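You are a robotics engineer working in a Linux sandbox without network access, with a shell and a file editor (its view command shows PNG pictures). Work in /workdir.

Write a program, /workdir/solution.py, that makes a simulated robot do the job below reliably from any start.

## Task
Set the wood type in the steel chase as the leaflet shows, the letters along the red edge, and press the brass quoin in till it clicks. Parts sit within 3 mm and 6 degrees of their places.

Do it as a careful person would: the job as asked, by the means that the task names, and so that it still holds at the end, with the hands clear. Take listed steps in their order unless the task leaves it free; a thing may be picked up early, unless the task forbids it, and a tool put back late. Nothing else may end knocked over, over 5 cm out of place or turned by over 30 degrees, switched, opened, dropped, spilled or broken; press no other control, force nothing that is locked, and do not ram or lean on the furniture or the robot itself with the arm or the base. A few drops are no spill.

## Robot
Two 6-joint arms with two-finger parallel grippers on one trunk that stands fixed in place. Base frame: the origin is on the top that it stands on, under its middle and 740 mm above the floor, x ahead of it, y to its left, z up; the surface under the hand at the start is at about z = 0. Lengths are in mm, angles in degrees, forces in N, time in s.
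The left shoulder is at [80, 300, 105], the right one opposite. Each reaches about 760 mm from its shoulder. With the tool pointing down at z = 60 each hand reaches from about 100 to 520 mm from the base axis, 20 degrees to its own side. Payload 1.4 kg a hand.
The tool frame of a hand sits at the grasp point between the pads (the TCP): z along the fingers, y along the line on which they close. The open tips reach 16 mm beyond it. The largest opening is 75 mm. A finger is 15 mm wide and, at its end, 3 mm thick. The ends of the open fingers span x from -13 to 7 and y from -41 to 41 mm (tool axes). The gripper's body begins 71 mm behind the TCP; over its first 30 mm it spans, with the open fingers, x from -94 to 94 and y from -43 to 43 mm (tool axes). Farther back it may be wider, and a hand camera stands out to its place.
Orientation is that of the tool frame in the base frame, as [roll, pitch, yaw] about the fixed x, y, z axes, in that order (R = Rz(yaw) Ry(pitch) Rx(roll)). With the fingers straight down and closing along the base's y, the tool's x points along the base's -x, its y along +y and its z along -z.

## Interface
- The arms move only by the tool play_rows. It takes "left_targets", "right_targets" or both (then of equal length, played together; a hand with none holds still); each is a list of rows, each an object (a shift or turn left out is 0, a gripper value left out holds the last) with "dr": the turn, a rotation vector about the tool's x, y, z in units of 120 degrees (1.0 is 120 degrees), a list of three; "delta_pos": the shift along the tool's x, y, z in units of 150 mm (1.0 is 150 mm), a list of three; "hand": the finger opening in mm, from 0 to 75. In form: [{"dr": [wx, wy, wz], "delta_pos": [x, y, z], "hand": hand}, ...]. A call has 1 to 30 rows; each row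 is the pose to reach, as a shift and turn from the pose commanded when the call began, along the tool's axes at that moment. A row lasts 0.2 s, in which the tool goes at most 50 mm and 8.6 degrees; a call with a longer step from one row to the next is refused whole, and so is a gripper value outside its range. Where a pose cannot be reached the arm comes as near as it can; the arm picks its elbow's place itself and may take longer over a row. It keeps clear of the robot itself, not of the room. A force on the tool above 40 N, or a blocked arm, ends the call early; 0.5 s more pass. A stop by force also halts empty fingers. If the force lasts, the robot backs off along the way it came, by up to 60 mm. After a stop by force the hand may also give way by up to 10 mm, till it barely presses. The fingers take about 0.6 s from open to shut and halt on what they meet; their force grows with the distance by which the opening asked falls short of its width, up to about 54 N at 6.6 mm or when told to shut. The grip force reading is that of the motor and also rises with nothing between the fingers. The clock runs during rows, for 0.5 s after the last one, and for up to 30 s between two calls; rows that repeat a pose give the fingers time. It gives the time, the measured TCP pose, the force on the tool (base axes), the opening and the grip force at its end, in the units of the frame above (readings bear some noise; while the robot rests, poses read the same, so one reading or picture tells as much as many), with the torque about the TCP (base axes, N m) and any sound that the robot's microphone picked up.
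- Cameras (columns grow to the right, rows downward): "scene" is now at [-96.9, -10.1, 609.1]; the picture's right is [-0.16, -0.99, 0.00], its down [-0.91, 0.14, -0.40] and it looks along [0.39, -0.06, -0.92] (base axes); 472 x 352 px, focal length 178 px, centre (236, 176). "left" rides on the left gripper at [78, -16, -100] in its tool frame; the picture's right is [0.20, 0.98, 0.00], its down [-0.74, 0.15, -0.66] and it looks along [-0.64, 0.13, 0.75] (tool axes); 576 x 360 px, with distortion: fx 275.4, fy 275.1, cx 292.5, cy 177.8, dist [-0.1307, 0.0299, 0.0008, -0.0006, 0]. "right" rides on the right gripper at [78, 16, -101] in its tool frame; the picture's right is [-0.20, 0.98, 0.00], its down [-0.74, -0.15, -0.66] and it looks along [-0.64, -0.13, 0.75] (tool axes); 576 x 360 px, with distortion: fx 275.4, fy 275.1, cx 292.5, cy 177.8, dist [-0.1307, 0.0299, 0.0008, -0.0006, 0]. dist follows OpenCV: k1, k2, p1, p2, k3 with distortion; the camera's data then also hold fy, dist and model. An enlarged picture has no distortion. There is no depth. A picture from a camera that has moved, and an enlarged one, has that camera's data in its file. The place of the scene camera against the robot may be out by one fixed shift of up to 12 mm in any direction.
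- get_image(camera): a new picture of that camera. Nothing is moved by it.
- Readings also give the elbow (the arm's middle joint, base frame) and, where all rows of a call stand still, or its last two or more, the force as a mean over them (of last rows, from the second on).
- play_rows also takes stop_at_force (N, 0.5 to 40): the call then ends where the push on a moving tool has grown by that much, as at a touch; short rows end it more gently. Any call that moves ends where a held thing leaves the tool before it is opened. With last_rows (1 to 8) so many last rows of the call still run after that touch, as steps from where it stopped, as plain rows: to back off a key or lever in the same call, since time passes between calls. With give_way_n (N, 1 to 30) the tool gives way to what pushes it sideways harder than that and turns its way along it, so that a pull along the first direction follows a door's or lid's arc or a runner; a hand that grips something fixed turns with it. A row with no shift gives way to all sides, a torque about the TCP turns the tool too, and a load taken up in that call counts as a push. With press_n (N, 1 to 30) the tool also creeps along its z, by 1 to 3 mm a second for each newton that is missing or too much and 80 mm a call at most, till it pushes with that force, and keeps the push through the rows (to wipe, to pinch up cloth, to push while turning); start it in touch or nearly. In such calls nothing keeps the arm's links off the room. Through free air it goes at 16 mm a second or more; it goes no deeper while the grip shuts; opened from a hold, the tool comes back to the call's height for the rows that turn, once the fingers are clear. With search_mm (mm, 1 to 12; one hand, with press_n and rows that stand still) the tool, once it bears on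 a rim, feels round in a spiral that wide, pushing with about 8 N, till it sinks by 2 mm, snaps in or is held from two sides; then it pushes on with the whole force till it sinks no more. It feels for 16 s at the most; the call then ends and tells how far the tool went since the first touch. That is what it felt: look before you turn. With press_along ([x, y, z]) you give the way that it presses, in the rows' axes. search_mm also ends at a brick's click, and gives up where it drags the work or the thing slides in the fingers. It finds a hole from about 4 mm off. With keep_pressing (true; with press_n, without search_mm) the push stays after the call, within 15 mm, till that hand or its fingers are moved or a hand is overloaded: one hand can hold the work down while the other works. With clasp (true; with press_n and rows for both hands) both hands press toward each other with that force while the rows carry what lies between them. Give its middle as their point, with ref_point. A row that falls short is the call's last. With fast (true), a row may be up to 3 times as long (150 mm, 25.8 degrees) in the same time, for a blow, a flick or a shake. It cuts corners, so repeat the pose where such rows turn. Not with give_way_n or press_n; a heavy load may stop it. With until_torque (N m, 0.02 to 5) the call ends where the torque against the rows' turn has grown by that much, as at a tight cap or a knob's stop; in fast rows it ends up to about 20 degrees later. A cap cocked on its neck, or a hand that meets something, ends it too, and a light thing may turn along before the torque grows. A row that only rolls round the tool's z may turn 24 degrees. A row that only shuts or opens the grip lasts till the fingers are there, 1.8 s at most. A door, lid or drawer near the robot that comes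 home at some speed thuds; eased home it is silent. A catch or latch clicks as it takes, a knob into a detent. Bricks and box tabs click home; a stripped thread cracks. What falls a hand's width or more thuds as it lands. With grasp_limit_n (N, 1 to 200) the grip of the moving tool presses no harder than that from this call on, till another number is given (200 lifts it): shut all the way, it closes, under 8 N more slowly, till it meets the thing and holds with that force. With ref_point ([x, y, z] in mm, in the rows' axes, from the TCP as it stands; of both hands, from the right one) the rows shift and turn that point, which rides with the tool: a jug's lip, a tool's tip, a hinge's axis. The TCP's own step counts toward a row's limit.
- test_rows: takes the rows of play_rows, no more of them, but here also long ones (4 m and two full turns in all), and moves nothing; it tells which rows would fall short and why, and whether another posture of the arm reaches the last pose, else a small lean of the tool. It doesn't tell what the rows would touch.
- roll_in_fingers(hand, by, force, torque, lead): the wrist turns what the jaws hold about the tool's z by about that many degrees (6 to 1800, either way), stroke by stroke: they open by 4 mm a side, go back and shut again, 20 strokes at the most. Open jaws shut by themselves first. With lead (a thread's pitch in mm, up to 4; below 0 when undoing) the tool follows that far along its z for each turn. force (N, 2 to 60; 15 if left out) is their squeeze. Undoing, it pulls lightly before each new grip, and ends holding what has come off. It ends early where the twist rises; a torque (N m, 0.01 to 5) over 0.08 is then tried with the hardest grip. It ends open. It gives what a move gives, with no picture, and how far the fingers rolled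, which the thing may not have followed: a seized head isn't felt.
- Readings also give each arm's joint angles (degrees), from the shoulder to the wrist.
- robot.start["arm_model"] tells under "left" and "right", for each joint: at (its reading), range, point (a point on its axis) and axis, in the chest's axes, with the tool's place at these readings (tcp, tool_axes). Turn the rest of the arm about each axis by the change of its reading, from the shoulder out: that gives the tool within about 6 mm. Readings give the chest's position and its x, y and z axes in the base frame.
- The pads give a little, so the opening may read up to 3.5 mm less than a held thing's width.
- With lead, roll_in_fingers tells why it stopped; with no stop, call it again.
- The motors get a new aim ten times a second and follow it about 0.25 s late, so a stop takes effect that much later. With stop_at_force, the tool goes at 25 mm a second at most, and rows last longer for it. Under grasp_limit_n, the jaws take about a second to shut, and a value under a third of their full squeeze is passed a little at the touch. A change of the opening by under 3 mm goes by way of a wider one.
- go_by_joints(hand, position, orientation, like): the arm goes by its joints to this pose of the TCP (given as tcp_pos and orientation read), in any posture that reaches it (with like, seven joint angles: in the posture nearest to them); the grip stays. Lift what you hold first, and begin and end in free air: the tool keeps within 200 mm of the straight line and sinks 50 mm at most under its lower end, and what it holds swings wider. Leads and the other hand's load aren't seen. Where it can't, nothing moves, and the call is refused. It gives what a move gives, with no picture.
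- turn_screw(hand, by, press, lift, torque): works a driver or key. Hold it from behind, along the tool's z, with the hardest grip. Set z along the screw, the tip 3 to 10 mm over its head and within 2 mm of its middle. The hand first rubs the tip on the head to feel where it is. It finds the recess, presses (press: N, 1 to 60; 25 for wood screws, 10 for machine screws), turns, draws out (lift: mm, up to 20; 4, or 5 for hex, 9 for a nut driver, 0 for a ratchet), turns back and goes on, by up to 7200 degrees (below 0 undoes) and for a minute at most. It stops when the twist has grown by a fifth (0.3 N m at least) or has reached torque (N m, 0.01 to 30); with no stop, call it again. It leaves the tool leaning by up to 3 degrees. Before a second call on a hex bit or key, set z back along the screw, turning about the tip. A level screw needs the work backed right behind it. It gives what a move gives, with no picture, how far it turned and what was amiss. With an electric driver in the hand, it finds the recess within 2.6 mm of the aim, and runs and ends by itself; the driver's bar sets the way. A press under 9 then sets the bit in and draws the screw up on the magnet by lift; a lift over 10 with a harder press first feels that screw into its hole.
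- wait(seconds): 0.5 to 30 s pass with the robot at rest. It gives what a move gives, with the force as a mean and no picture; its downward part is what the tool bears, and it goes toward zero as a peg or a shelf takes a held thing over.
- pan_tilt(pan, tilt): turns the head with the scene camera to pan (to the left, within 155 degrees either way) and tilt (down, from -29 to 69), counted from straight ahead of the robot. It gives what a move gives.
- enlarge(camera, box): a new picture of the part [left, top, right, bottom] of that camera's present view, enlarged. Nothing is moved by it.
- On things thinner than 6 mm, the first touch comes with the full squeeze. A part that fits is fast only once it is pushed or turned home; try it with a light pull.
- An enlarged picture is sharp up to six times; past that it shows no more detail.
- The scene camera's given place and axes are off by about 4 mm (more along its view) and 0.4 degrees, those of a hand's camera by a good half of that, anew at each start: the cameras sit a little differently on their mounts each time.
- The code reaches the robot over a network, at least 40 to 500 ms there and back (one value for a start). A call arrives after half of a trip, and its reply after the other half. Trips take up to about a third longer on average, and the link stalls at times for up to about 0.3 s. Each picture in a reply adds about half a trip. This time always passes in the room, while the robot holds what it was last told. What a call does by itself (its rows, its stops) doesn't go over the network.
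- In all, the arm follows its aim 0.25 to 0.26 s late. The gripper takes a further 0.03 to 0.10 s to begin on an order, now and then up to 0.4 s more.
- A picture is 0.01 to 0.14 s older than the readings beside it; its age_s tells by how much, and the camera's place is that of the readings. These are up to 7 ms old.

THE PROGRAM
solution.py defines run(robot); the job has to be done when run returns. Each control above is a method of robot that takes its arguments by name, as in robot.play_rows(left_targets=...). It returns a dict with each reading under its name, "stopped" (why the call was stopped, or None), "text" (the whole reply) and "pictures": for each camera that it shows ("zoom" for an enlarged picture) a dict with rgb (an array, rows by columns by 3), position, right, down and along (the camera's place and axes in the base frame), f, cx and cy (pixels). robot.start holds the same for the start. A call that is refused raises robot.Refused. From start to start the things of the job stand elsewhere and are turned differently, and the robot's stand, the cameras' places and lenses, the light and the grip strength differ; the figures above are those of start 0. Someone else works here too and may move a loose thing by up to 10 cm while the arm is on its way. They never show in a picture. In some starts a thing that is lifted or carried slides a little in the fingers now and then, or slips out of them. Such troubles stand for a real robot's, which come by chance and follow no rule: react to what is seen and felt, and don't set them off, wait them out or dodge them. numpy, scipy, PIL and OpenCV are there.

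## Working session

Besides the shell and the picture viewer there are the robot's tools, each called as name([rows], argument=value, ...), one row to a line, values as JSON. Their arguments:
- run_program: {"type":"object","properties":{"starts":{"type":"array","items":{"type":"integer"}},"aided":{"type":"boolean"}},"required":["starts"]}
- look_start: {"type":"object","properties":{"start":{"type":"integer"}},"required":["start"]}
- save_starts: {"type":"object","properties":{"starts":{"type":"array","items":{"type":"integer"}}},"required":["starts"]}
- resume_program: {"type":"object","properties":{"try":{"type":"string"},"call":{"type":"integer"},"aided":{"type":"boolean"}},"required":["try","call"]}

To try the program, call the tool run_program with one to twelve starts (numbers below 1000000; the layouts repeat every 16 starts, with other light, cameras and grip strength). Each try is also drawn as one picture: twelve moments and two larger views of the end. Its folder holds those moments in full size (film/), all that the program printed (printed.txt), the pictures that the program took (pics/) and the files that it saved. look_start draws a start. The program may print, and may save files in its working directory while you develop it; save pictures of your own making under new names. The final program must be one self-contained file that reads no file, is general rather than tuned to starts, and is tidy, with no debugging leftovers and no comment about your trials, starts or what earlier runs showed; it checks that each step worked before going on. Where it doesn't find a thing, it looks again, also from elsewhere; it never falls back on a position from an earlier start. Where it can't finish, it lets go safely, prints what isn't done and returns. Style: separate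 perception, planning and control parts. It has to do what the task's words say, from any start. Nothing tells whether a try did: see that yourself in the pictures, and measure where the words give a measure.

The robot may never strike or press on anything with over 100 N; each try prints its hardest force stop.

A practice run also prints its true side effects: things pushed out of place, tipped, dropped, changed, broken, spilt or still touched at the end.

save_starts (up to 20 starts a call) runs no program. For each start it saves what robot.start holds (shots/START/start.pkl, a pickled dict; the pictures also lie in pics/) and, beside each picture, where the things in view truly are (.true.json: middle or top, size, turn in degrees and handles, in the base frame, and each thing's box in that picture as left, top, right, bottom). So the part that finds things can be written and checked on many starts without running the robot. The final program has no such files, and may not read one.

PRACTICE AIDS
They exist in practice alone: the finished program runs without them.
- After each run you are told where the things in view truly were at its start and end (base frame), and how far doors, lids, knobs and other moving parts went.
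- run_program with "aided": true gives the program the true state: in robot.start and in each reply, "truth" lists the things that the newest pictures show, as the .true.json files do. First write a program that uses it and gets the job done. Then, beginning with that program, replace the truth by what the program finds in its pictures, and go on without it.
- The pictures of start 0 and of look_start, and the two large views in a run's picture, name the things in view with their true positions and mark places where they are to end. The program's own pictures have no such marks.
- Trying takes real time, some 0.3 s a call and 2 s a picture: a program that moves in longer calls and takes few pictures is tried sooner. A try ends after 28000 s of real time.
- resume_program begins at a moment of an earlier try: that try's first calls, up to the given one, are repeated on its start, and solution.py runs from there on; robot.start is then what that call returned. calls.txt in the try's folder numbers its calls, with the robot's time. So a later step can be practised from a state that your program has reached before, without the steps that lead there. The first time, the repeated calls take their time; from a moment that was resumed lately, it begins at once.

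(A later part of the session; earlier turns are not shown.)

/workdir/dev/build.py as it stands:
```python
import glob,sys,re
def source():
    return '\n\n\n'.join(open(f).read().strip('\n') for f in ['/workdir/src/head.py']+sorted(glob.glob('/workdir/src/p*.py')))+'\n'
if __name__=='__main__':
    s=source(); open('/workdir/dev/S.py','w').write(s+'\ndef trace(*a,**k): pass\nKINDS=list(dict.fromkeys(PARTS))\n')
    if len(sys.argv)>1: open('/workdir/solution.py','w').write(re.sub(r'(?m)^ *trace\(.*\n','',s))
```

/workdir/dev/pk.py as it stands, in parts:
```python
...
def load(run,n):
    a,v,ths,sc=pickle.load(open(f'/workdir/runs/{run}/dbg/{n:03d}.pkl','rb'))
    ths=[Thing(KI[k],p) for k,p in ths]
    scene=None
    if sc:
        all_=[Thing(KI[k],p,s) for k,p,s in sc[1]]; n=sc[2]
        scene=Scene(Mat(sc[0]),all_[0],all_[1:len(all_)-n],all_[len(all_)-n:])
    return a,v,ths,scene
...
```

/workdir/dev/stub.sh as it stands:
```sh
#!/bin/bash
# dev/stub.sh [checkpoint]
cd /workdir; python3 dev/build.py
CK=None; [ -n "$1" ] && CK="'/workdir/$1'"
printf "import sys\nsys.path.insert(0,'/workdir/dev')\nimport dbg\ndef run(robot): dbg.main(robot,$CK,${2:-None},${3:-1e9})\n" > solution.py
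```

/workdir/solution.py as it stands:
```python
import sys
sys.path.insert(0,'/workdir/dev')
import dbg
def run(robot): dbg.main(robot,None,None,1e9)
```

```bash
cd /workdir && python3 - <<'E'
import cv2,numpy as np
a=[cv2.imread(f'runs/{r}_start121/a.png') for r in ('047','048')]
print(a[0].shape)
cv2.imwrite('pics/a.png',cv2.resize(np.hstack(a),None,fx=1.3,fy=1.3,interpolation=cv2.INTER_CUBIC))
E
dev/stub.sh "" None
```

```text
(358, 576, 3)
```

View /workdir/pics/a.png

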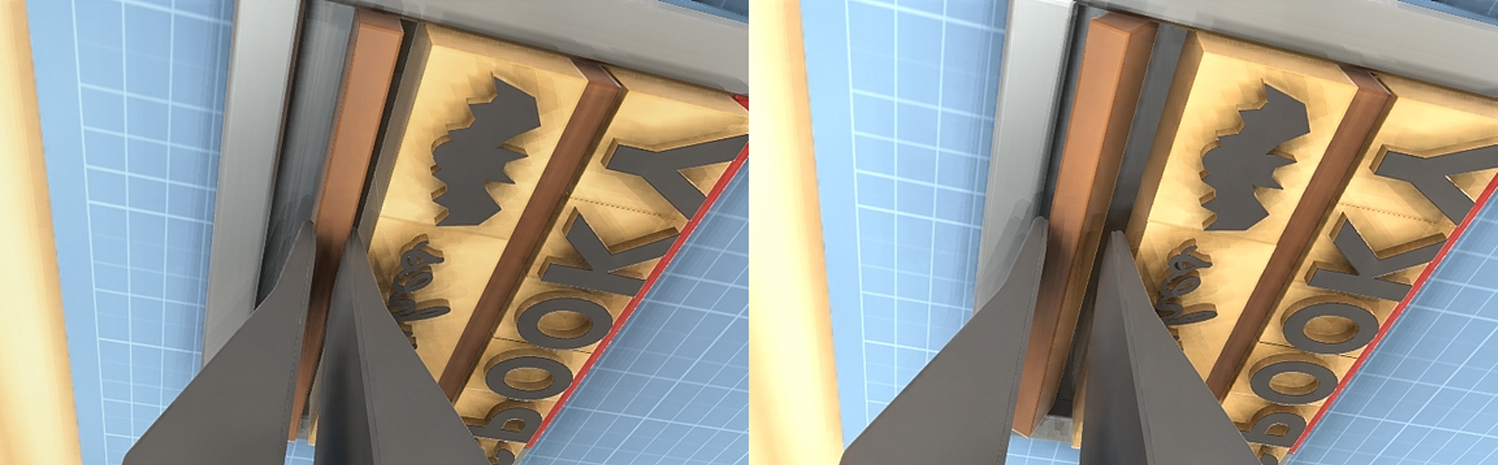

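```bash
cd /workdir && cat > solution.py <<'E'
import json
def run(robot):
    for hand in json.load(open('/workdir/dev/stages.json')):
        r = robot.play_rows(left_targets=[{"hand": hand}])
        print(hand, r["left_opening"], r["left_tcp_pos"])
    robot.play_rows(left_targets=[{"delta_pos": [0, 0, -z / 150]} for z in (20, 40, 40)])
    robot.get_image(camera="left")
E
echo '[10.5, 15]' > dev/stages.json
```

```text
(no output)
```

resume_program(try="046_start121", call=861)

```text
start 121: the program ran to its end; ended at 1092 s after 4 calls; force stops 0; side effects: none; picture: runs/049_start121/film.png
truly, at the start (base frame, mm): letter k block middle [386.0, 108.0, 18.0], turned 18.0 degrees; letter o block middle [228.0, -309.0, 18.0], turned -12.0 degrees; letter o block middle [232.0, 210.0, 18.0], turned 151.0 degrees; letter p block middle [321.0, 319.0, 18.0], turned -96.0 degrees; letter s block middle [143.0, -231.0, 9.0], turned -142.0 degrees; bat block middle [393.0, -335.0, 18.0], turned -171.0 degrees; word block middle [217.0, 355.0, 16.0], turned 34.0 degrees; pumpkin block middle [416.0, -163.0, 18.0], turned 106.0 degrees; spacing strip middle [314.0, 208.0, 15.0], turned -36.0 degrees; spacing strip middle [269.0, -216.0, 15.0], turned -154.0 degrees; spring quoin middle [134.0, 203.0, 14.0], turned -3.0 degrees; type project board middle [315.0, -55.0, 3.0], turned -90.0 degrees; steel chase middle [265.0, -55.0, 12.0], turned -90.0 degrees; type leaflet middle [590.0, -54.0, 133.0], turned -92.0 degrees
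truly, at the end (base frame, mm): letter y block middle [297.0, -6.0, 21.0], turned -90.0 degrees; letter k block middle [297.0, -28.0, 21.0], turned -90.0 degrees; letter o block middle [297.0, -49.0, 21.0], turned 90.0 degrees; letter o block middle [297.0, -69.0, 21.0], turned 90.0 degrees; letter p block middle [297.0, -89.0, 21.0], turned -90.0 degrees; letter s block middle [297.0, -107.0, 21.0], turned -90.0 degrees; bat block middle [260.0, -12.0, 21.0], turned -90.0 degrees; word block middle [260.0, -57.0, 21.0], turned -90.0 degrees; pumpkin block middle [260.0, -99.0, 21.0], turned -90.0 degrees; spacing strip middle [235.0, -54.0, 18.0], turned -90.0 degrees; spacing strip middle [279.0, -55.0, 18.0], turned -90.0 degrees; spring quoin middle [134.0, 203.0, 14.0], turned -3.0 degrees; steel chase middle [266.0, -55.0, 12.0], turned -90.0 degrees; type project board middle [315.0, -55.0, 3.0], turned -90.0 degrees; type leaflet middle [590.0, -54.0, 133.0], turned -92.0 degrees
10.5 10.8 [245.7, -28.2, 44.7]
15 14.8 [246.2, -29.1, 44.4]
```

```bash
cd /workdir && echo '[15]' > dev/stages.json
```

```text
(no output)
```

resume_program(try="046_start121", call=861)

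```text
start 121: the program ran to its end; ended at 1091 s after 3 calls; force stops 0; side effects: none; picture: runs/050_start121/film.png
truly, at the start (base frame, mm): letter k block middle [386.0, 108.0, 18.0], turned 18.0 degrees; letter o block middle [228.0, -309.0, 18.0], turned -12.0 degrees; letter o block middle [232.0, 210.0, 18.0], turned 151.0 degrees; letter p block middle [321.0, 319.0, 18.0], turned -96.0 degrees; letter s block middle [143.0, -231.0, 9.0], turned -142.0 degrees; bat block middle [393.0, -335.0, 18.0], turned -171.0 degrees; word block middle [217.0, 355.0, 16.0], turned 34.0 degrees; pumpkin block middle [416.0, -163.0, 18.0], turned 106.0 degrees; spacing strip middle [314.0, 208.0, 15.0], turned -36.0 degrees; spacing strip middle [269.0, -216.0, 15.0], turned -154.0 degrees; spring quoin middle [134.0, 203.0, 14.0], turned -3.0 degrees; type project board middle [315.0, -55.0, 3.0], turned -90.0 degrees; steel chase middle [265.0, -55.0, 12.0], turned -90.0 degrees; type leaflet middle [590.0, -54.0, 133.0], turned -92.0 degrees
truly, at the end (base frame, mm): letter y block middle [297.0, -6.0, 21.0], turned -90.0 degrees; letter k block middle [297.0, -28.0, 21.0], turned -90.0 degrees; letter o block middle [297.0, -49.0, 21.0], turned 90.0 degrees; letter o block middle [297.0, -69.0, 21.0], turned 90.0 degrees; letter p block middle [297.0, -89.0, 21.0], turned -90.0 degrees; letter s block middle [297.0, -107.0, 21.0], turned -90.0 degrees; bat block middle [260.0, -12.0, 21.0], turned -90.0 degrees; word block middle [260.0, -57.0, 21.0], turned -90.0 degrees; pumpkin block middle [260.0, -99.0, 21.0], turned -90.0 degrees; spacing strip middle [228.0, -54.0, 17.0], turned -90.0 degrees; spacing strip middle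 [279.0, -55.0, 18.0], turned -90.0 degrees; spring quoin middle [134.0, 203.0, 14.0], turned -3.0 degrees; steel chase middle [266.0, -55.0, 12.0], turned -90.0 degrees; type project board middle [315.0, -55.0, 3.0], turned -90.0 degrees; type leaflet middle [590.0, -54.0, 133.0], turned -92.0 degrees
15 14.8 [245.5, -28.0, 44.8]
```

```bash
cd /workdir; ls; ls keep | tail -5; grep -n "def let_go" -A45 src/p9_hands.py; cat dev/ed.py; cat dev/stub.sh
```

```text
cal2.pkl
dev
keep
pics
runs
shots
solution.py
src
start0
solution_030.py
solution_037.py
solution_041.py
solution_045.py
126:    def let_go(self, arm, opening):
127-        arm.relax()
128-        part, arm.held = replace(arm.held, pose=arm.pose @ arm.held.pose), None
129-        self.scene.loose.append(part)
130-        arm.grip(max(opening, arm.opening + 6))
131-        return part
132-
133-    def put_down(self, arm, rest, opening):
134-        """Leaves the held part on the mat, to be taken again."""
135-        def tool_at_rest():
136-            pose = put_down_pose(arm.held.kind, rest, inverse(arm.held.pose), self.scene.ground)
137-            if pose is None:
138-                raise Trouble(f"the {arm.held.kind.name} has turned in the fingers")
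139-            return pose @ inverse(arm.held.pose)
140-
141-        self.go(arm, shifted(tool_at_rest(), EZ * (CARRY - MAT_TOP)))
142-        whole = self.eyes.look(arm)
143-        self.eyes.measure_held(arm, whole)
144-        self.eyes.review(whole, rest[:3, 3])
145-        tool, space = tool_at_rest(), self.space()
146-        if space.pose_cost(arm, tool, opening) == math.inf or not space.has_room(arm.held.kind, rest):
147-            raise Trouble(f"the place for the {arm.held.kind.name} isn't free")
148-        arm.settle(shifted(tool, EZ * 5))
149-        arm.glide(shifted(tool, -EZ * 2), pace=3, free=False)
150-        part = self.let_go(arm, opening)
151-        x, y, _ = part.middle - apply(rest, part.kind.middle)
152-        part.pose = shifted(rest, [x, y, 0])
153-        arm.glide(backed(tool, 14), hover_over(tool), pace=16)
154-
155-    def drop_gently(self, arm):
156-        """Lowers the held part onto what lies under it, and lets go."""
157-        points = apply(arm.pose, np.vstack([hand_points(round(arm.opening)), arm.held.kind.edges.at(arm.held.pose).points]))
158-        arm.glide(shifted(arm.pose, -EZ * (points[:, 2] - self.space().heights(points)).min()), pace=5, free=False)
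159-        self.let_go(arm, min(arm.opening + 10, 75))
160-        self.rise(arm)
161-
162-    def set_part(self, arm, slot):
163-        """Stands the held part in the chase, against its left neighbour."""
164-        kind, scene = slot.kind, self.scene
165-        if kind.reversible and arm.held.pose[0, 0] * arm.outward > 0:
166-            arm.held.pose = arm.held.pose @ HALF_TURN
167-        side, gap = self.SIDE_GAPS[slot.row], self.ROW_GAPS[slot.row]
168-        if kind.is_block and slot.pose[0, 3] - kind.width / 2 > 1 - OPENING[0] / 2:
169-            side += max(SLOTS[len(scene.placed) - 1].offset(scene.placed[-1], scene.chase)[0], 0)
170-
171-        def at(right, near, up, tilt=0.0):
def sub(path,a,b,new):
    path='/workdir/src/'+path.removesuffix('.py')+'.py'; s=open(path).read(); i=s.index(a); j=s.index(b,i) if b else len(s); open(path,'w').write(s[:i]+new+s[j:])
def rep(path,*pairs):
    path='/workdir/src/'+path.removesuffix('.py')+'.py'; s=open(path).read()
    for a,b in pairs:
        assert a in s,(path,a); s=s.replace(a,b)
    open(path,'w').write(s)
#!/bin/bash
# dev/stub.sh [checkpoint]
cd /workdir; python3 dev/build.py
CK=None; [ -n "$1" ] && CK="'/workdir/$1'"
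printf "import sys\nsys.path.insert(0,'/workdir/dev')\nimport dbg\ndef run(robot): dbg.main(robot,$CK,${2:-None},${3:-1e9})\n" > solution.py
```

```bash
cd /workdir; cat src/p9_hands.py
```

```text
# ======================================================================================
# Control: taking, setting, pushing and pressing parts
# ======================================================================================


class Hands:
    """The two arms, of which one works while the other is folded away."""

    SIDE_GAPS = (3.5, 6.5, 3.5, 6.5, 6)         # in each row, between a part that comes down and its left neighbour
    ROW_GAPS = (2.5, 10.5, 9.5, 8.3, 0.5)       # and the row before; a finger has to fit in there

    def __init__(self, arms, eyes):
        self.arms, self.eyes = arms, eyes
        self.parks = {arm: arm.angles for arm in arms}
        self.active = None
        self.calibrated = set()
        self.trails = {arm: [] for arm in arms}     # the ways that each has gone since it was parked

    @property
    def scene(self):
        return self.eyes.scene

    @property
    def clicked(self):
        """Whether a click was heard since the last part was brought to the chase."""
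        return any("snap" in sound or "click" in sound for arm in self.arms for sound in arm.heard)

    def space(self, without=None):
        return Space(self.scene, {arm: arm.angles for arm in self.arms}, without)

    def _free_way(self, arm, target, opening):
        carried = apply(arm.held.pose, arm.held.kind.edges.points[::3]) if arm.held else None
        routes = self.space().routes(arm, target, arm.opening if opening is None else opening, carried)
        return next(filter(arm.can_follow, routes), None)

    def _travel(self, arm, target, opening=None, may_retrace=False):
        """Goes to a pose by a free way; to find one, it may have to go back the way it came."""
        trail = self.trails[arm]
        while (path := self._free_way(arm, target, opening)) is None:
            if not (may_retrace and trail):
                raise Trouble(f"the {arm.side} arm has no free way")
            arm.run_joints(trail.pop()[::-1])
        trail.append([arm.angles, *path])
        arm.run_joints(path, opening=opening)
        if not arm.is_synced:
            arm.sync()

    def park(self, arms):
        for arm in sorted(arms, key=lambda arm: arm is not self.active):
            if np.abs(arm.angles - self.parks[arm]).max() < 4:
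                continue
            if self.scene:
                self._travel(arm, arm.pose_at(self.parks[arm]), may_retrace=not arm.held)
                self.trails[arm].clear()
            else:
                arm.run_joints(arm.kinematics.sweep(arm.angles, self.parks[arm]))

    def go(self, arm, target, opening=None):
        """Takes a free way to a pose, after the other arm has made room."""
        self.take_turn(arm)
        self._travel(arm, target, opening)

    def take_turn(self, arm):
        """Has the other arm make room, and calibrates this one before its first work."""
        self.park([other for other in self.arms if other is not arm])
        self.active = arm
        if arm not in self.calibrated:
            self._calibrate(arm)

    def _calibrate(self, arm):
        """Measures over the bare mat how the camera sits on the hand, and where the hand truly is."""
        self.calibrated.add(arm)
        for spot in clear_spots(self.scene, arm):
            way = unit((spot - arm.kinematics.points[0]) * [1, 1, 0])
            tool = pose_of(spot - 40 * way + 85 * EZ, upright(180 + angle_about(EZ, EX, way)))
            if self.space().pose_cost(arm, tool, 75) < math.inf:
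                self._travel(arm, tool, 75)
                if self.eyes.find_fingers(arm):
                    break
        self.eyes.look(arm)

    def scan(self, spot):
        """Has a hand's camera look over the table about a spot."""
        spot = np.r_[spot[:2], MAT_TOP]
        for arm, tool in viewpoints(self.space(), self.arms, spot)[:1]:
            self.go(arm, tool, 75)
            self.eyes.scan(arm, spot)

    def rise(self, arm):
        """Lifts the hand, with what it holds, clear of the things on the table."""
        points = np.vstack([hand_points(round(arm.opening))] + ([arm.held.corners] if arm.held else []))
        rise = CARRY - apply(arm.pose, points)[:, 2].min()
        if rise > 2:
            inward = unit((arm.kinematics.points[0] - arm.pose[:3, 3]) * [1, 1, 0])
            tops = [shifted(arm.pose, rise * EZ + pull * inward) for pull in (0, 8, 16, 30)]
            arm.glide(max(tops, key=lambda top: min(arm.kinematics.room(arm.solve(top, 3)), 2)), pace=16)

    def pick(self, part, grasp):
        """Takes a part, unless it turns out to lie otherwise than the grasp was planned for."""
        arm = grasp.arm
        self.go(arm, hover_over(grasp.tool_at(part.pose)), grasp.first_opening)
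        seen = self.eyes.inspect(arm, part)
        if not seen or seen.kind is not part.kind or np.greater(gap_between(part.pose, seen.pose), (8, 10)).any():
            return
        tool = grasp.tool_at(seen.pose)
        if self.space(seen).pose_cost(arm, tool, grasp.first_opening) == math.inf:
            return
        if not arm.can_follow([arm.angles_for(tool)]):
            raise Trouble(f"the {arm.side} arm can't reach the {part.kind.name}")
        for tolerance in (2.8, 3.5):
            arm.settle(backed(tool, 16), 1.5)
            if arm.settle(tool, pace=6) < tolerance:
                break
        else:
            raise Trouble(f"the hand didn't get to the {part.kind.name}")
        x, _, z, _, swing, _ = step_between(np.eye(4), inverse(tool) @ arm.pose)
        arm.grip(0)
        trace('gripped', arm.opening, grasp.width, arm.reply[arm.side + '_gripper_force'])
        if not -3.5 < arm.opening - grasp.width < 1.5:
            arm.grip(grasp.first_opening)
            raise Trouble(f"the fingers didn't close on the {part.kind.name}")
        arm.held = replace(seen, pose=inverse(grasp.pose @ pose_of([x, 0, z], turn(EY * swing))))
        self.scene.loose.remove(seen)
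        self.rise(arm)

    def let_go(self, arm, opening):
        arm.relax()
        part, arm.held = replace(arm.held, pose=arm.pose @ arm.held.pose), None
        self.scene.loose.append(part)
        arm.grip(max(opening, arm.opening + 6))
        return part

    def put_down(self, arm, rest, opening):
        """Leaves the held part on the mat, to be taken again."""
        def tool_at_rest():
            pose = put_down_pose(arm.held.kind, rest, inverse(arm.held.pose), self.scene.ground)
            if pose is None:
                raise Trouble(f"the {arm.held.kind.name} has turned in the fingers")
            return pose @ inverse(arm.held.pose)

        self.go(arm, shifted(tool_at_rest(), EZ * (CARRY - MAT_TOP)))
        whole = self.eyes.look(arm)
        self.eyes.measure_held(arm, whole)
        self.eyes.review(whole, rest[:3, 3])
        tool, space = tool_at_rest(), self.space()
        if space.pose_cost(arm, tool, opening) == math.inf or not space.has_room(arm.held.kind, rest):
            raise Trouble(f"the place for the {arm.held.kind.name} isn't free")
        arm.settle(shifted(tool, EZ * 5))
        arm.glide(shifted(tool, -EZ * 2), pace=3, free=False)
        part = self.let_go(arm, opening)
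        x, y, _ = part.middle - apply(rest, part.kind.middle)
        part.pose = shifted(rest, [x, y, 0])
        arm.glide(backed(tool, 14), hover_over(tool), pace=16)

    def drop_gently(self, arm):
        """Lowers the held part onto what lies under it, and lets go."""
        points = apply(arm.pose, np.vstack([hand_points(round(arm.opening)), arm.held.kind.edges.at(arm.held.pose).points]))
        arm.glide(shifted(arm.pose, -EZ * (points[:, 2] - self.space().heights(points)).min()), pace=5, free=False)
        self.let_go(arm, min(arm.opening + 10, 75))
        self.rise(arm)

    def set_part(self, arm, slot):
        """Stands the held part in the chase, against its left neighbour."""
        kind, scene = slot.kind, self.scene
        if kind.reversible and arm.held.pose[0, 0] * arm.outward > 0:
            arm.held.pose = arm.held.pose @ HALF_TURN
        side, gap = self.SIDE_GAPS[slot.row], self.ROW_GAPS[slot.row]
        if kind.is_block and slot.pose[0, 3] - kind.width / 2 > 1 - OPENING[0] / 2:
            side += max(SLOTS[len(scene.placed) - 1].offset(scene.placed[-1], scene.chase)[0], 0)

        def at(right, near, up, tilt=0.0):
            pivot = pose_of(-EX * kind.width / 2)
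            pose = slot.pose @ pose_of([right, -near, up]) @ pivot @ pose_of(rotation=turn(-EY * tilt)) @ inverse(pivot)
            return scene.chase.pose @ pose @ inverse(arm.held.pose)

        def height():
            return slot.offset(replace(arm.held, pose=arm.pose @ arm.held.pose), scene.chase)[2]

        for each in self.arms:
            each.heard = []
        for attempt in range(3):
            self.go(arm, at(side, gap, CARRY - MAT_TOP))
            self.eyes.measure_held(arm, self.eyes.see_chase(arm))
            if arm.held.score < 0.4 or not can_set(arm, kind, inverse(arm.held.pose)):
                raise Trouble(f"the {kind.name} has shifted in the fingers")
            if gap_between(arm.pose, at(side, gap, CARRY - MAT_TOP))[0] > 15:
                continue
            level, tilt = (12 if slot.ends_row else 4.5, 0) if kind.is_block else (3, 5)
            arm.settle(at(side + attempt, gap, 27, tilt))
            arm.settle(at(side + attempt, gap, level, tilt), pace=5)
            if height() < level + tilt + 4:
                arm.glide(at(-3, gap, level, tilt), at(-2.5, gap, level), at(-1.5, gap, -4), pace=2, free=False)
                for right, up in ((-2.5, -9), (0, -14)):
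                    if height() > (7 if kind is QUOIN else 1.5):
                        trace('deeper', round(height(), 1), arm.force)
                        arm.glide(at(right, gap, up), pace=2, free=False)
                trace('down', slot.offset(replace(arm.held, pose=arm.pose @ arm.held.pose), scene.chase).round(1), arm.force)
                if height() < (9 if kind is QUOIN else 3.5):
                    break
            arm.relax()
            self.rise(arm)
        else:
            raise Trouble(f"the {kind.name} doesn't go into its place")
        if not slot.row:
            arm.glide(at(-1.5, gap, -1), at(-1.5, -2, -1), pace=2, free=False)
            trace('to edge', slot.offset(replace(arm.held, pose=arm.pose @ arm.held.pose), scene.chase).round(1), arm.force)
        part = self.let_go(arm, kind.depth + 7)
        arm.glide(shifted(arm.pose, EZ * 40), pace=20)
        self.eyes.check(arm, part, slot)

    def look_into(self, arm, slot):
        """Looks whether a part that went missing stands in its slot."""
        part = Thing(slot.kind, self.scene.chase.pose @ slot.pose)
        self.go(arm, shifted(part.pose @ setting_grasps(arm, slot.kind)[0].pose, EZ * 45), 75)
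        self.scene.loose.append(part)
        self.eyes.check(arm, part, slot)

    def push_home(self, arm, part, slot):
        """Slides a part toward the red edge with the near one of the open fingers; the far one is raised."""
        facing, depth = -arm.outward, part.kind.depth
        rotation = turn(EX * 18) @ tool_axes(-EY * facing, -EZ)
        x, y = slot.pose[:2, 3] + slot.offset(part, self.scene.chase)[:2] - [0, depth / 2]
        home = slot.pose[1, 3] - depth / 2

        def at(along, up):
            return self.scene.chase.pose @ pose_of([x, along, up] - rotation @ [0, facing * 37.5, TIP], rotation)

        self.go(arm, at(y - 3, 38), 75)
        self.eyes.look(arm)
        arm.settle(at(y - 3, 29))
        arm.settle(at(y - 3, WALL + 3), pace=5)
        arm.glide(at(min(y + 0.5, home), 7.5), at(home + 2.5, 7.5), pace=2, free=False)
        trace('pushed', step_between(at(home, 7.5), arm.pose).round(1), arm.force)
        arm.glide(at(home - 3, 8), at(home - 3, 28), at(home - 3, 52), pace=6, free=False)
        part.pose = self.scene.chase.pose @ slot.pose
        self.eyes.check(arm, part, slot)

    def push_off_bar(self, arm, part, slot):
        """Pushes the end of a strip that rides on a bar inward with the shut fingers, till it drops."""
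        overhang = slot.overhang(part, self.scene.chase)
        y = slot.pose[1, 3] + slot.offset(part, self.scene.chase)[1]

        def at(beyond, up):
            x = math.copysign(OPENING[0] / 2 + beyond, overhang)
            return self.scene.chase.pose @ pose_of([x, y, WALL + up + TIP], tool_axes(-EX, -EZ))

        start = abs(overhang) + 16
        self.go(arm, at(start, 32), 0)
        self.eyes.look(arm)
        arm.settle(at(start, 3), pace=6)
        arm.glide(at(3, 3), pace=2, free=False)
        trace('nudged', step_between(at(6, 3), arm.pose).round(1), arm.force)
        arm.glide(at(12, 4), at(12, 40), pace=6, free=False)
        part.pose = self.scene.chase.pose @ shifted(slot.pose, EY * (y - slot.pose[1, 3]))

    def check_row(self):
        """Looks at the last row from the robot's side."""
        views = side_views(Space(self.scene, self.parks), self.arms, self.scene.chase, SLOTS[len(self.scene.placed) - 1])
        _, arm, tool = min(views, key=lambda view: view[0] - 2 * (view[1] is self.active))
        self.go(arm, tool, 75)
        self.eyes.check_row(arm)

    def press(self, arm, part, slot):
        """Presses on the quoin with the shut fingers, harder and harder till it clicks."""
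        def at(up):
            return self.scene.chase.pose @ slot.pose @ pose_of(EZ * (QUOIN.height + up + TIP), tool_axes(EY * arm.outward, -EZ))

        self.go(arm, at(35), 0)
        arm.settle(at(slot.offset(part, self.scene.chase)[2] + 6))
        for depth in range(0, 49, 8):
            arm.glide(at(-depth), pace=3, free=False)
            trace('press', depth, step_between(at(0), arm.pose).round(1), arm.force)
            if self.clicked or arm.force[2] > 25:
                break
        arm.glide(at(10), at(45), pace=6, free=False)
        part.pose = self.scene.chase.pose @ slot.pose
```

```bash
cd /workdir; cat src/p7_arm.py; cat src/pa_job.py
```

```text
# ======================================================================================
# Control: one arm
# ======================================================================================

DEAD_BAND = np.array([0.28, 0.6, 0.6, 0.35, 0.33, 0.48])   # degrees that each joint trails by, at first
HEAVY = np.array([0, 1, 1, 0, 0, 0], bool)      # joints that stick, and then move by a jerk


def take_picture(robot, camera, box=None):
    if box is None:
        return View(robot.get_image(camera=camera)["pictures"][camera])
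    return View(robot.enlarge(camera=camera, box=[int(edge) for edge in box])["pictures"]["zoom"])


class ArmModel:
    """Learns from located pictures where the tool truly is at given joint readings."""

    PRIOR = [1] * 3 + [2.5] * 3 + [0.1, 0.2, 0.6, 0.6] + [13] * 3 + [0.7] * 2 + [0.5] * 3 + [0.3] * 3 + [0.12] * 6
    SAG, PLAY = [0, 0, 1.2, 1.2], [-0.1, 0, 0, 0, -0.05, -0.1]
    NOISE = np.array([0.6, 0.6, 0.4, 0.12, 0.12, 0.15])

    def __init__(self, kinematics):
        self.kinematics = kinematics
        self.weights = np.r_[np.zeros(6), self.SAG, np.zeros(11), self.PLAY]
        self.doubt = np.diag(np.square(self.PRIOR))
        self.last_fix = None

    def _causes(self, angles, senses):
        """What offsets, sag, the base's seat, the camera's seat and play do to the tool."""
        tool, points, axes = self.kinematics.chain(angles)
        tcp = tool[:3, 3]
        joints = np.vstack([np.radians(np.cross(axes, tcp - points)).T, axes.T])
        wrist = points[5] + axes[5] * ((points[4] - points[5]) @ axes[5])
        masses = ((1.2, points[1:3].mean(0), 1), (1.0, points[2:4].mean(0), 2), (0.4, points[3], 2),
                  (0.7, wrist, 3), (0.7, wrist + 75 * tool[:3, 2], 5))
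        torques = [sum(-9.81e-3 * mass * np.cross(at - points[j], EZ) @ axes[j]
                       for mass, at, link in masses if link >= j) for j in range(1, 5)]
        base_tilt = np.vstack([np.radians(np.cross([EX, EY], tcp - points[0])).T, np.eye(3, 2)])
        return np.hstack([joints, joints[:, 1:5] * torques, np.eye(6, 3), base_tilt,
                          np.kron(np.eye(2), tool[:3, :3]), joints * senses])

    def error(self, angles, senses):
        """The step from the pose that is read to the true one."""
        step = self._causes(angles, senses) @ self.weights
        if self.last_fix:
            there, left_over = self.last_fix
            step = step + left_over * math.exp(-(norm(angles - there) / 30) ** 2)
        return step

    def error_doubt(self, angles, senses):
        causes = self._causes(angles, senses)
        return causes @ self.doubt @ causes.T + np.diag(self.NOISE ** 2)

    def learn(self, angles, senses, step, anchored):
        """Takes in a measured error; its x and y count only where the grid cell is beyond doubt."""
        used = slice(0 if anchored else 2, 6)
        causes = self._causes(angles, senses)
        gain = self.doubt @ causes[used].T @ np.linalg.inv(self.error_doubt(angles, senses)[used, used])
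        self.weights = self.weights + gain @ (step - causes @ self.weights)[used]
        self.doubt = self.doubt - gain @ causes[used] @ self.doubt
        self.last_fix = angles, step - causes @ self.weights


class Arm:
    """Moves one hand to true poses, leading each joint by what its friction holds back."""

    def __init__(self, robot, side):
        start = robot.start
        self.robot, self.side, self.outward = robot, side, 1 if side == "left" else -1
        chest = pose_of(start["chest position"], np.array(start["chest axes"]).T)
        self.kinematics = Kinematics(start["arm_model"][side], chest)
        self.model = ArmModel(self.kinematics)
        self.bias, self.band = np.zeros(6), DEAD_BAND
        self.senses = np.zeros(6)
        self.heard = []         # the sounds during this arm's moves
        self._take(start)
        self.given_mount = inverse(self.reading) @ View(start["pictures"][side]).pose
        self.mount = self.given_mount
        self.held = None        # the part in the hand, with its pose in the tool's frame
        self.command = self.reading         # the pose that the robot was last told
        self.is_synced = False              # whether that is known exactly
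        self.aim = self.goal = self.angles  # that pose's joint angles, and those it is meant to bring about

    def _take(self, reply):
        rotation = Rotation.from_euler("xyz", reply[self.side + "_orientation"], degrees=True)
        self.reading = pose_of(reply[self.side + "_tcp_pos"], rotation.as_matrix())
        self.opening = reply[self.side + "_opening"]
        self.force = np.array(reply[self.side + "_ft_force"])
        self.heard.append(reply.get("heard") or "")
        self.reply = reply

    def _angles_of(self, reading):
        angles = self.kinematics.solve(reading)
        if angles is None:
            raise Trouble(f"a pose is out of the {self.side} arm's reach")
        return angles

    @property
    def angles(self):
        return self._angles_of(self.reading)

    @property
    def pose(self):
        """Where the tool truly is, as well as is known."""
        return nudged(self.reading, self.model.error(self.angles, self.senses))

    def pose_at(self, angles):
        return nudged(self.kinematics.forward(angles), self.model.error(angles, self.senses))

    def solve(self, target, rounds=1):
        """The joint readings at which the tool truly is at the target; None out of reach."""
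        angles = self.kinematics.solve(target)
        for _ in range(rounds):
            if angles is not None:
                angles = self.kinematics.solve(nudged(target, -self.model.error(angles, self.senses)))
        return angles

    def angles_for(self, target):
        angles = self.solve(target, 3)
        if angles is None:
            raise Trouble(f"a pose is out of the {self.side} arm's reach")
        return angles

    def sync(self):
        """Makes the robot's commanded pose known again, by sending it to where it is."""
        orientation = Rotation.from_matrix(self.reading[:3, :3]).as_euler("xyz", degrees=True)
        self.command = self.reading
        self.aim = self.goal = self.angles
        self.is_synced = False
        with suppress(self.robot.Refused):
            self._take(self.robot.go_by_joints(hand=self.side, position=self.command[:3, 3].tolist(),
                                               orientation=orientation.tolist()))
            self.is_synced = True
        trace('sync', self.is_synced)

    def _rows(self, commands, opening):
        rows, turned = [], np.zeros(3)
        for command in commands:
            local = inverse(self.command) @ command
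            short_way = turn_vector(local[:3, :3])
            turned = min(short_way, short_way - 360 * unit(short_way), key=lambda way, last=turned: norm(way - last))
            rows.append({"delta_pos": (local[:3, 3] / 150).tolist(), "dr": (turned / 120).tolist()})
            if opening is not None:
                rows[-1]["hand"] = float(opening)
        return {self.side + "_targets": rows}

    def can_follow(self, path):
        """Whether the robot can go through these joint angles without meeting itself."""
        commands = [self.kinematics.forward(angles + self.bias) for angles in path[::-1][::len(path) // 30 + 1][::-1]]
        try:
            return "short" not in self.robot.test_rows(**self._rows(commands, None))["text"]
        except self.robot.Refused:
            return False

    def play(self, commands, opening=None):
        """Plays commanded poses, and checks that nothing stopped them and that the part is still held."""
        commands = [pose for start, end in zip([self.command, *commands], commands) for pose in line(start, end, 46, 8)]
        for first in range(0, len(commands), 30):
            batch = commands[first:first + 30]
            try:
                self._take(self.robot.play_rows(**self._rows(batch, opening)))
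            except self.robot.Refused as refusal:
                raise Trouble(f"a move was refused: {refusal}") from refusal
            self.command, stopped = batch[-1], self.reply["stopped"]
            if stopped or "short" in self.reply["text"]:
                trace('STOP', self.reply['stopped'], [l for l in self.reply['text'].split('\n') if 'short' in l], self.opening, self.reading[:3, 3].round())
                self.sync()
            if self.held and self.opening < np.ptp(self.held.corners[:, 1]) / 2:
                name, self.held = self.held.kind.name, None
                raise Trouble(f"the {name} slipped out of the {self.side} hand")
            if self.command is not batch[-1]:
                raise Trouble(f"the {self.side} arm was stopped: {stopped or 'out of reach'}")

    def run_joints(self, path, free=True, opening=None):
        """Goes through joint angles; free of contact, it learns from what each joint falls short."""
        start = previous = self.angles if free else self.goal
        commands = []
        for angles in path:
            self.senses = np.clip(self.senses + (angles - previous) / 0.035, -1, 1)
            self.aim = np.where(angles == previous, self.aim, angles + self.bias + self.senses * self.band)
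            commands.append(self.kinematics.forward(self.aim))
            previous = angles
        self.goal = path[-1]
        self.play(commands + commands[-1:], opening)
        if free:
            telling = (self.goal != start) & (~HEAVY | (np.abs(self.angles - start) > 0.3))
            short = np.clip(self.goal - self.angles, -0.25, 0.25) * telling
            self.bias = np.clip(self.bias + 0.55 * short, -DEAD_BAND, DEAD_BAND)
            self.band = np.clip(self.band + 0.15 * short * self.senses, 0.5 * DEAD_BAND, 1.6 * DEAD_BAND)

    def glide(self, *targets, pace=12, free=True, opening=None):
        """Goes in straight lines through true poses, at pace mm a row. Where the way isn't free, they
        may lie beyond what the tool meets; it then pushes like a spring."""
        stops = [self.kinematics.forward(angles)
                 for angles in (self.angles if free else self.goal, *map(self.angles_for, targets))]
        self.run_joints([self._angles_of(pose) for start, end in zip(stops, stops[1:])
                         for pose in line(start, end, pace, min(pace / 2, 6))], free, opening)

    def _trim(self, step):
        """Makes a small step with the light joints alone."""
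        weights, change = np.array([3, 3, 1, 2, 2, 4]), np.zeros(6)
        slope = self.kinematics.jacobian(self.angles)[:, ~HEAVY]
        change[~HEAVY] = np.linalg.lstsq(slope * weights[:, None], step * weights, rcond=None)[0]
        self.run_joints([self.angles + change * (np.abs(change) > 0.04)])

    def settle(self, target, tolerance=0.8, pace=12):
        """Goes to a true pose and trims what is left; gives the distance that remains."""
        self.glide(target, pace=pace)
        for _ in range(4):
            step = step_between(self.pose, target)
            if norm(step[:2]) > 2.5 + tolerance or abs(step[2]) > 1 + tolerance:
                self.glide(target, pace=pace)
            elif norm(step[:2]) > tolerance or norm(step[3:]) > 0.4 + tolerance:
                self._trim(step)
            else:
                break
        trace('   settle', _, step_between(target, self.pose).round(1))
        return gap_between(self.pose, target)[0]

    def relax(self):
        """Stops pushing."""
        self.goal, self.aim = self.angles, self.angles + self.bias
        self.play([self.kinematics.forward(self.aim)])

    def grip(self, opening):
        self.play([self.command], opening)

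    def view(self):
        """A picture by this hand's camera, posed where the camera is thought to be."""
        view = take_picture(self.robot, self.side)
        self.reading = view.pose @ inverse(self.given_mount)
        view.pose = self.pose @ self.mount
        return view

    def fix(self, camera, anchored):
        """Takes in where the camera truly was for its last picture."""
        self.model.learn(self.angles, self.senses, step_between(self.reading, camera @ inverse(self.mount)), anchored)
# ======================================================================================
# The job: what to do next, as judged by what is seen
# ======================================================================================


def attempt(action, *arguments):
    """Does something and tells whether that went well; nothing that goes wrong in it ends the job."""
    try:
        action(*arguments)
    except Exception as error:
        print(f"Going on after this: {error}.")
        trace('TROUBLE', error, error=error)
        return False
    return True


class Job:
    """Fills the slots of the forme in their order."""

    PATIENCE = 30           # steps that one slot may take
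    ASIDE = (0, -50, 55)    # how far the arms are turned outward for a survey

    def __init__(self, robot):
        self.arms = [Arm(robot, side) for side in ("left", "right")]
        self.eyes = Eyes(robot, self.arms)
        self.hands = Hands(self.arms, self.eyes)
        self.barred = []        # grasps that were tried for this slot: arm, tool pose
        self.steps, self.pushes, self.checks = Counter(), Counter(), Counter()      # at each count of set parts
        self.mishaps = 0        # steps in a row that went wrong
        self.looks = 0          # that were taken in search of a part since one was last in a hand
        self.is_check_due = False

    @property
    def scene(self):
        return self.eyes.scene

    @property
    def count(self):
        return len(self.scene.placed) if self.scene else 0

    @property
    def slot(self):
        return self.scene.due if self.scene else SLOTS[0]

    @property
    def candidates(self):
        """The loose parts of the kind that is due, once the chase is found too."""
        return [part for part in self.scene.loose if part.kind is self.slot.kind] if self.scene and self.scene.chase else []

    def _fold(self, near, far):
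        """Has the arms park turned outward by these angles: those that stand by the mat, and the others."""
        middle = self.scene.mat.pose[1, 3] if self.scene else 0
        self.hands.parks = {arm: arm.kinematics.folded(arm.outward * (near if arm.outward * middle > -30 else far))
                            for arm in self.arms}

    def _survey(self, outward):
        self._fold(outward, 0)
        self.hands.park(self.arms)
        self.eyes.survey()

    def take_stock(self):
        """Surveys the table, with the arms turned aside in other ways while they may hide something."""
        for outward in self.ASIDE:
            attempt(self._survey, outward)
            if self.scene and self.scene.chase and not self.scene.missing:
                return

    def _looks(self):
        """Ever wider looks: about the hand, into the slot, from the head, at what is in doubt, and all over."""
        if self.hands.active and self.scene.chase:
            yield partial(self.hands.scan, self.hands.active.pose[:3, 3])
            yield lambda: self.hands.look_into(self.setter(), self.slot)
        yield from (partial(self._survey, outward) for outward in self.ASIDE)
        if self.scene:
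            yield from (partial(self.hands.scan, part.middle) for part in self.scene.doubtful)
            spots = list(apply(self.scene.mat.pose, raster((-190, -60, 80), range(-350, 351, 140), [0])))
            while spots:
                spots.sort(key=lambda spot: np.sum(norm(self.scene.unseen - spot, axis=1) < 100))
                yield partial(self.hands.scan, spots.pop())

    def search(self):
        """Looks till the chase and the part that is due are found; after a false find, it goes on from there."""
        for look in itertools.islice(self._looks(), min(self.looks, 5), None):
            self.looks += 1
            attempt(look)
            if self.candidates:
                return
        self.looks = 0
        self.steps[self.count] += self.PATIENCE // 3
        raise Trouble(f"the {self.slot.kind.name if self.scene and self.scene.chase else 'chase'} isn't to be seen")

    def plan(self, part, slot):
        """The part to move next, and how: this one or, where no hand gets at it, one in its way."""
        def movers():
            yield part, slot
            yield from ((other, None) for other in blockers(self.scene, self.hands.parks, part, slot, self.barred))

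        for mover, goal in movers():
            for near, far in ((25, 0), (60, 60)):
                self._fold(near, far)
                move = Planner(self.scene, self.hands.parks, mover, goal, self.barred).next_move()
                if move:
                    return mover, move
        self.barred = []
        self.scene.loose.remove(part)
        self.hands.scan(part.middle)
        raise Trouble(f"no hand can take hold of the {part.kind.name}")

    def move(self, part, slot):
        part, move = self.plan(part, slot)
        arm = move.grasp.arm
        trace('== move', part.kind.name, part.middle.round(), arm.side, 'set' if move.rest is None else apply(move.rest, part.kind.middle).round(), round(move.cost, 1), 'lean', round(lean_of(part.pose @ move.grasp.pose)), move.grasp.skew)
        if arm not in self.hands.calibrated:
            self.hands.take_turn(arm)       # what it learns there may call for another plan
            return
        self.barred.append((arm, move.grasp.tool_at(part.pose)))
        self.hands.pick(part, move.grasp)
        if arm.held:
            self.looks = 0
        if arm.held and move.rest is None:
            self.pushes[self.count], self.is_check_due = 0, self.count > 0      # unless it is seen to be in
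            self.hands.set_part(arm, slot)
            self.is_check_due &= not any(map(self.scene.is_in_chase, self.candidates))
        elif arm.held:
            self.hands.put_down(arm, move.rest, move.grasp.opening)

    def put_away(self, arm, slot):
        """Frees a hand whose move went wrong."""
        part = replace(arm.held, pose=arm.pose @ arm.held.pose)
        grasp = Grasp(arm, inverse(arm.held.pose), np.ptp(arm.held.corners[:, 1]), opening=75)
        for goal in (slot if slot and slot.kind is part.kind else None, None) if self.mishaps < 4 else ():
            move = Planner(self.scene, self.hands.parks, part, goal).next_rest(grasp)
            if move:
                return self.hands.put_down(arm, move.rest, move.grasp.opening)
        return self.hands.drop_gently(arm)

    def setter(self):
        """The arm that works best at the slot that is due."""
        setters = setting_costs(Space(self.scene, self.hands.parks), self.scene.chase, self.arms, self.slot)
        if not setters:
            raise Trouble("no arm reaches the chase")
        return min(setters, key=lambda arm: setters[arm] - 2 * (arm is self.hands.active))

    def check_row(self):
        """Makes sure of the last row; after a few tries it is left as it is."""
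        self.checks[self.count] += 1
        if self.checks[self.count] <= 3:
            self.hands.check_row()
        else:
            print(f"The {PARTS[self.count - 1].name} and its row couldn't be made sure of.")
        self.is_check_due = False

    def work_on(self, part, slot):
        """Brings a part one step nearer to its slot, or counts it as set."""
        scene, pushes = self.scene, self.pushes[self.count]
        lag, holds = slot.lag(part, scene.chase), slot.holds(part, scene.chase)
        trace('step', self.count, part.kind.name, lag and round(lag, 1), pushes)
        if slot.overhang(part, scene.chase):
            self.hands.push_off_bar(self.setter(), part, slot)
        elif lag is None or pushes >= 3 and not holds:
            strays = [other for other in scene.loose if other is not part and scene.is_in_chase(other)]
            self.move(*((strays[-1], None) if strays else (part, slot)))
        elif pushes < 3 and part.kind is QUOIN and not (pushes and holds and self.hands.clicked):
            self.pushes[self.count] += 1
            self.hands.press(self.setter(), part, slot)
        elif pushes < 3 and part.kind is not QUOIN and lag > (2 if slot.row else 3.5):
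            self.pushes[self.count] += 1
            self.hands.push_home(self.setter(), part, slot)
        else:
            scene.loose.remove(part)
            scene.placed.append(part)
            self.barred, self.is_check_due = [], slot.ends_row and not (slot.kind is QUOIN and self.hands.clicked)

    def remoteness(self, part):
        """How far a part is from the slot that is due; a doubtful one counts as much farther."""
        return norm(self.slot.offset(part, self.scene.chase)[:3]) * (1 if part.is_sure else 4)

    def step(self):
        """Does the one thing that is due."""
        holding = [arm for arm in self.arms if arm.held]
        if holding:
            self.put_away(holding[0], self.slot)
        elif self.is_check_due:
            self.check_row()
        elif not self.candidates:
            self.search()
        else:
            self.work_on(min(self.candidates, key=self.remoteness), self.slot)

    def recover(self):
        """Brings the working hand clear after a step that went wrong."""
        for arm in self.arms:
            arm.is_synced = False       # a stop resets the commanded poses of both
        arm = self.hands.active
        if arm:
            arm.relax()
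            self.hands.rise(arm)
            if self.mishaps > 2 and not arm.held:
                self.hands.park([arm])

    def finish(self):
        """Lets go, clears the hands, and tells what isn't done."""
        for arm in self.arms:
            if arm.held:
                attempt(self.put_away, arm, None)
            if arm.held:
                attempt(self.hands.drop_gently, arm)
        self._fold(25, 0)
        attempt(self.hands.park, self.arms)
        if self.slot:
            print("Not done. Not set:", ", ".join(kind.name for kind in PARTS[self.count:]))
        elif not self.hands.clicked:
            print("Not sure to be done: the quoin was pressed down, but no click was heard.")
        else:
            print("The forme is set, and the quoin has clicked.")

    def run(self):
        for arm in self.arms:
            arm.sync()
        self.take_stock()
        while self.steps[self.count] < self.PATIENCE and (self.slot or self.is_check_due):
            self.steps[self.count] += 1
            self.mishaps = 0 if attempt(self.step) else self.mishaps + 1
            if self.mishaps:
                attempt(self.recover)
        self.finish()


def run(robot):
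    Job(robot).run()
```

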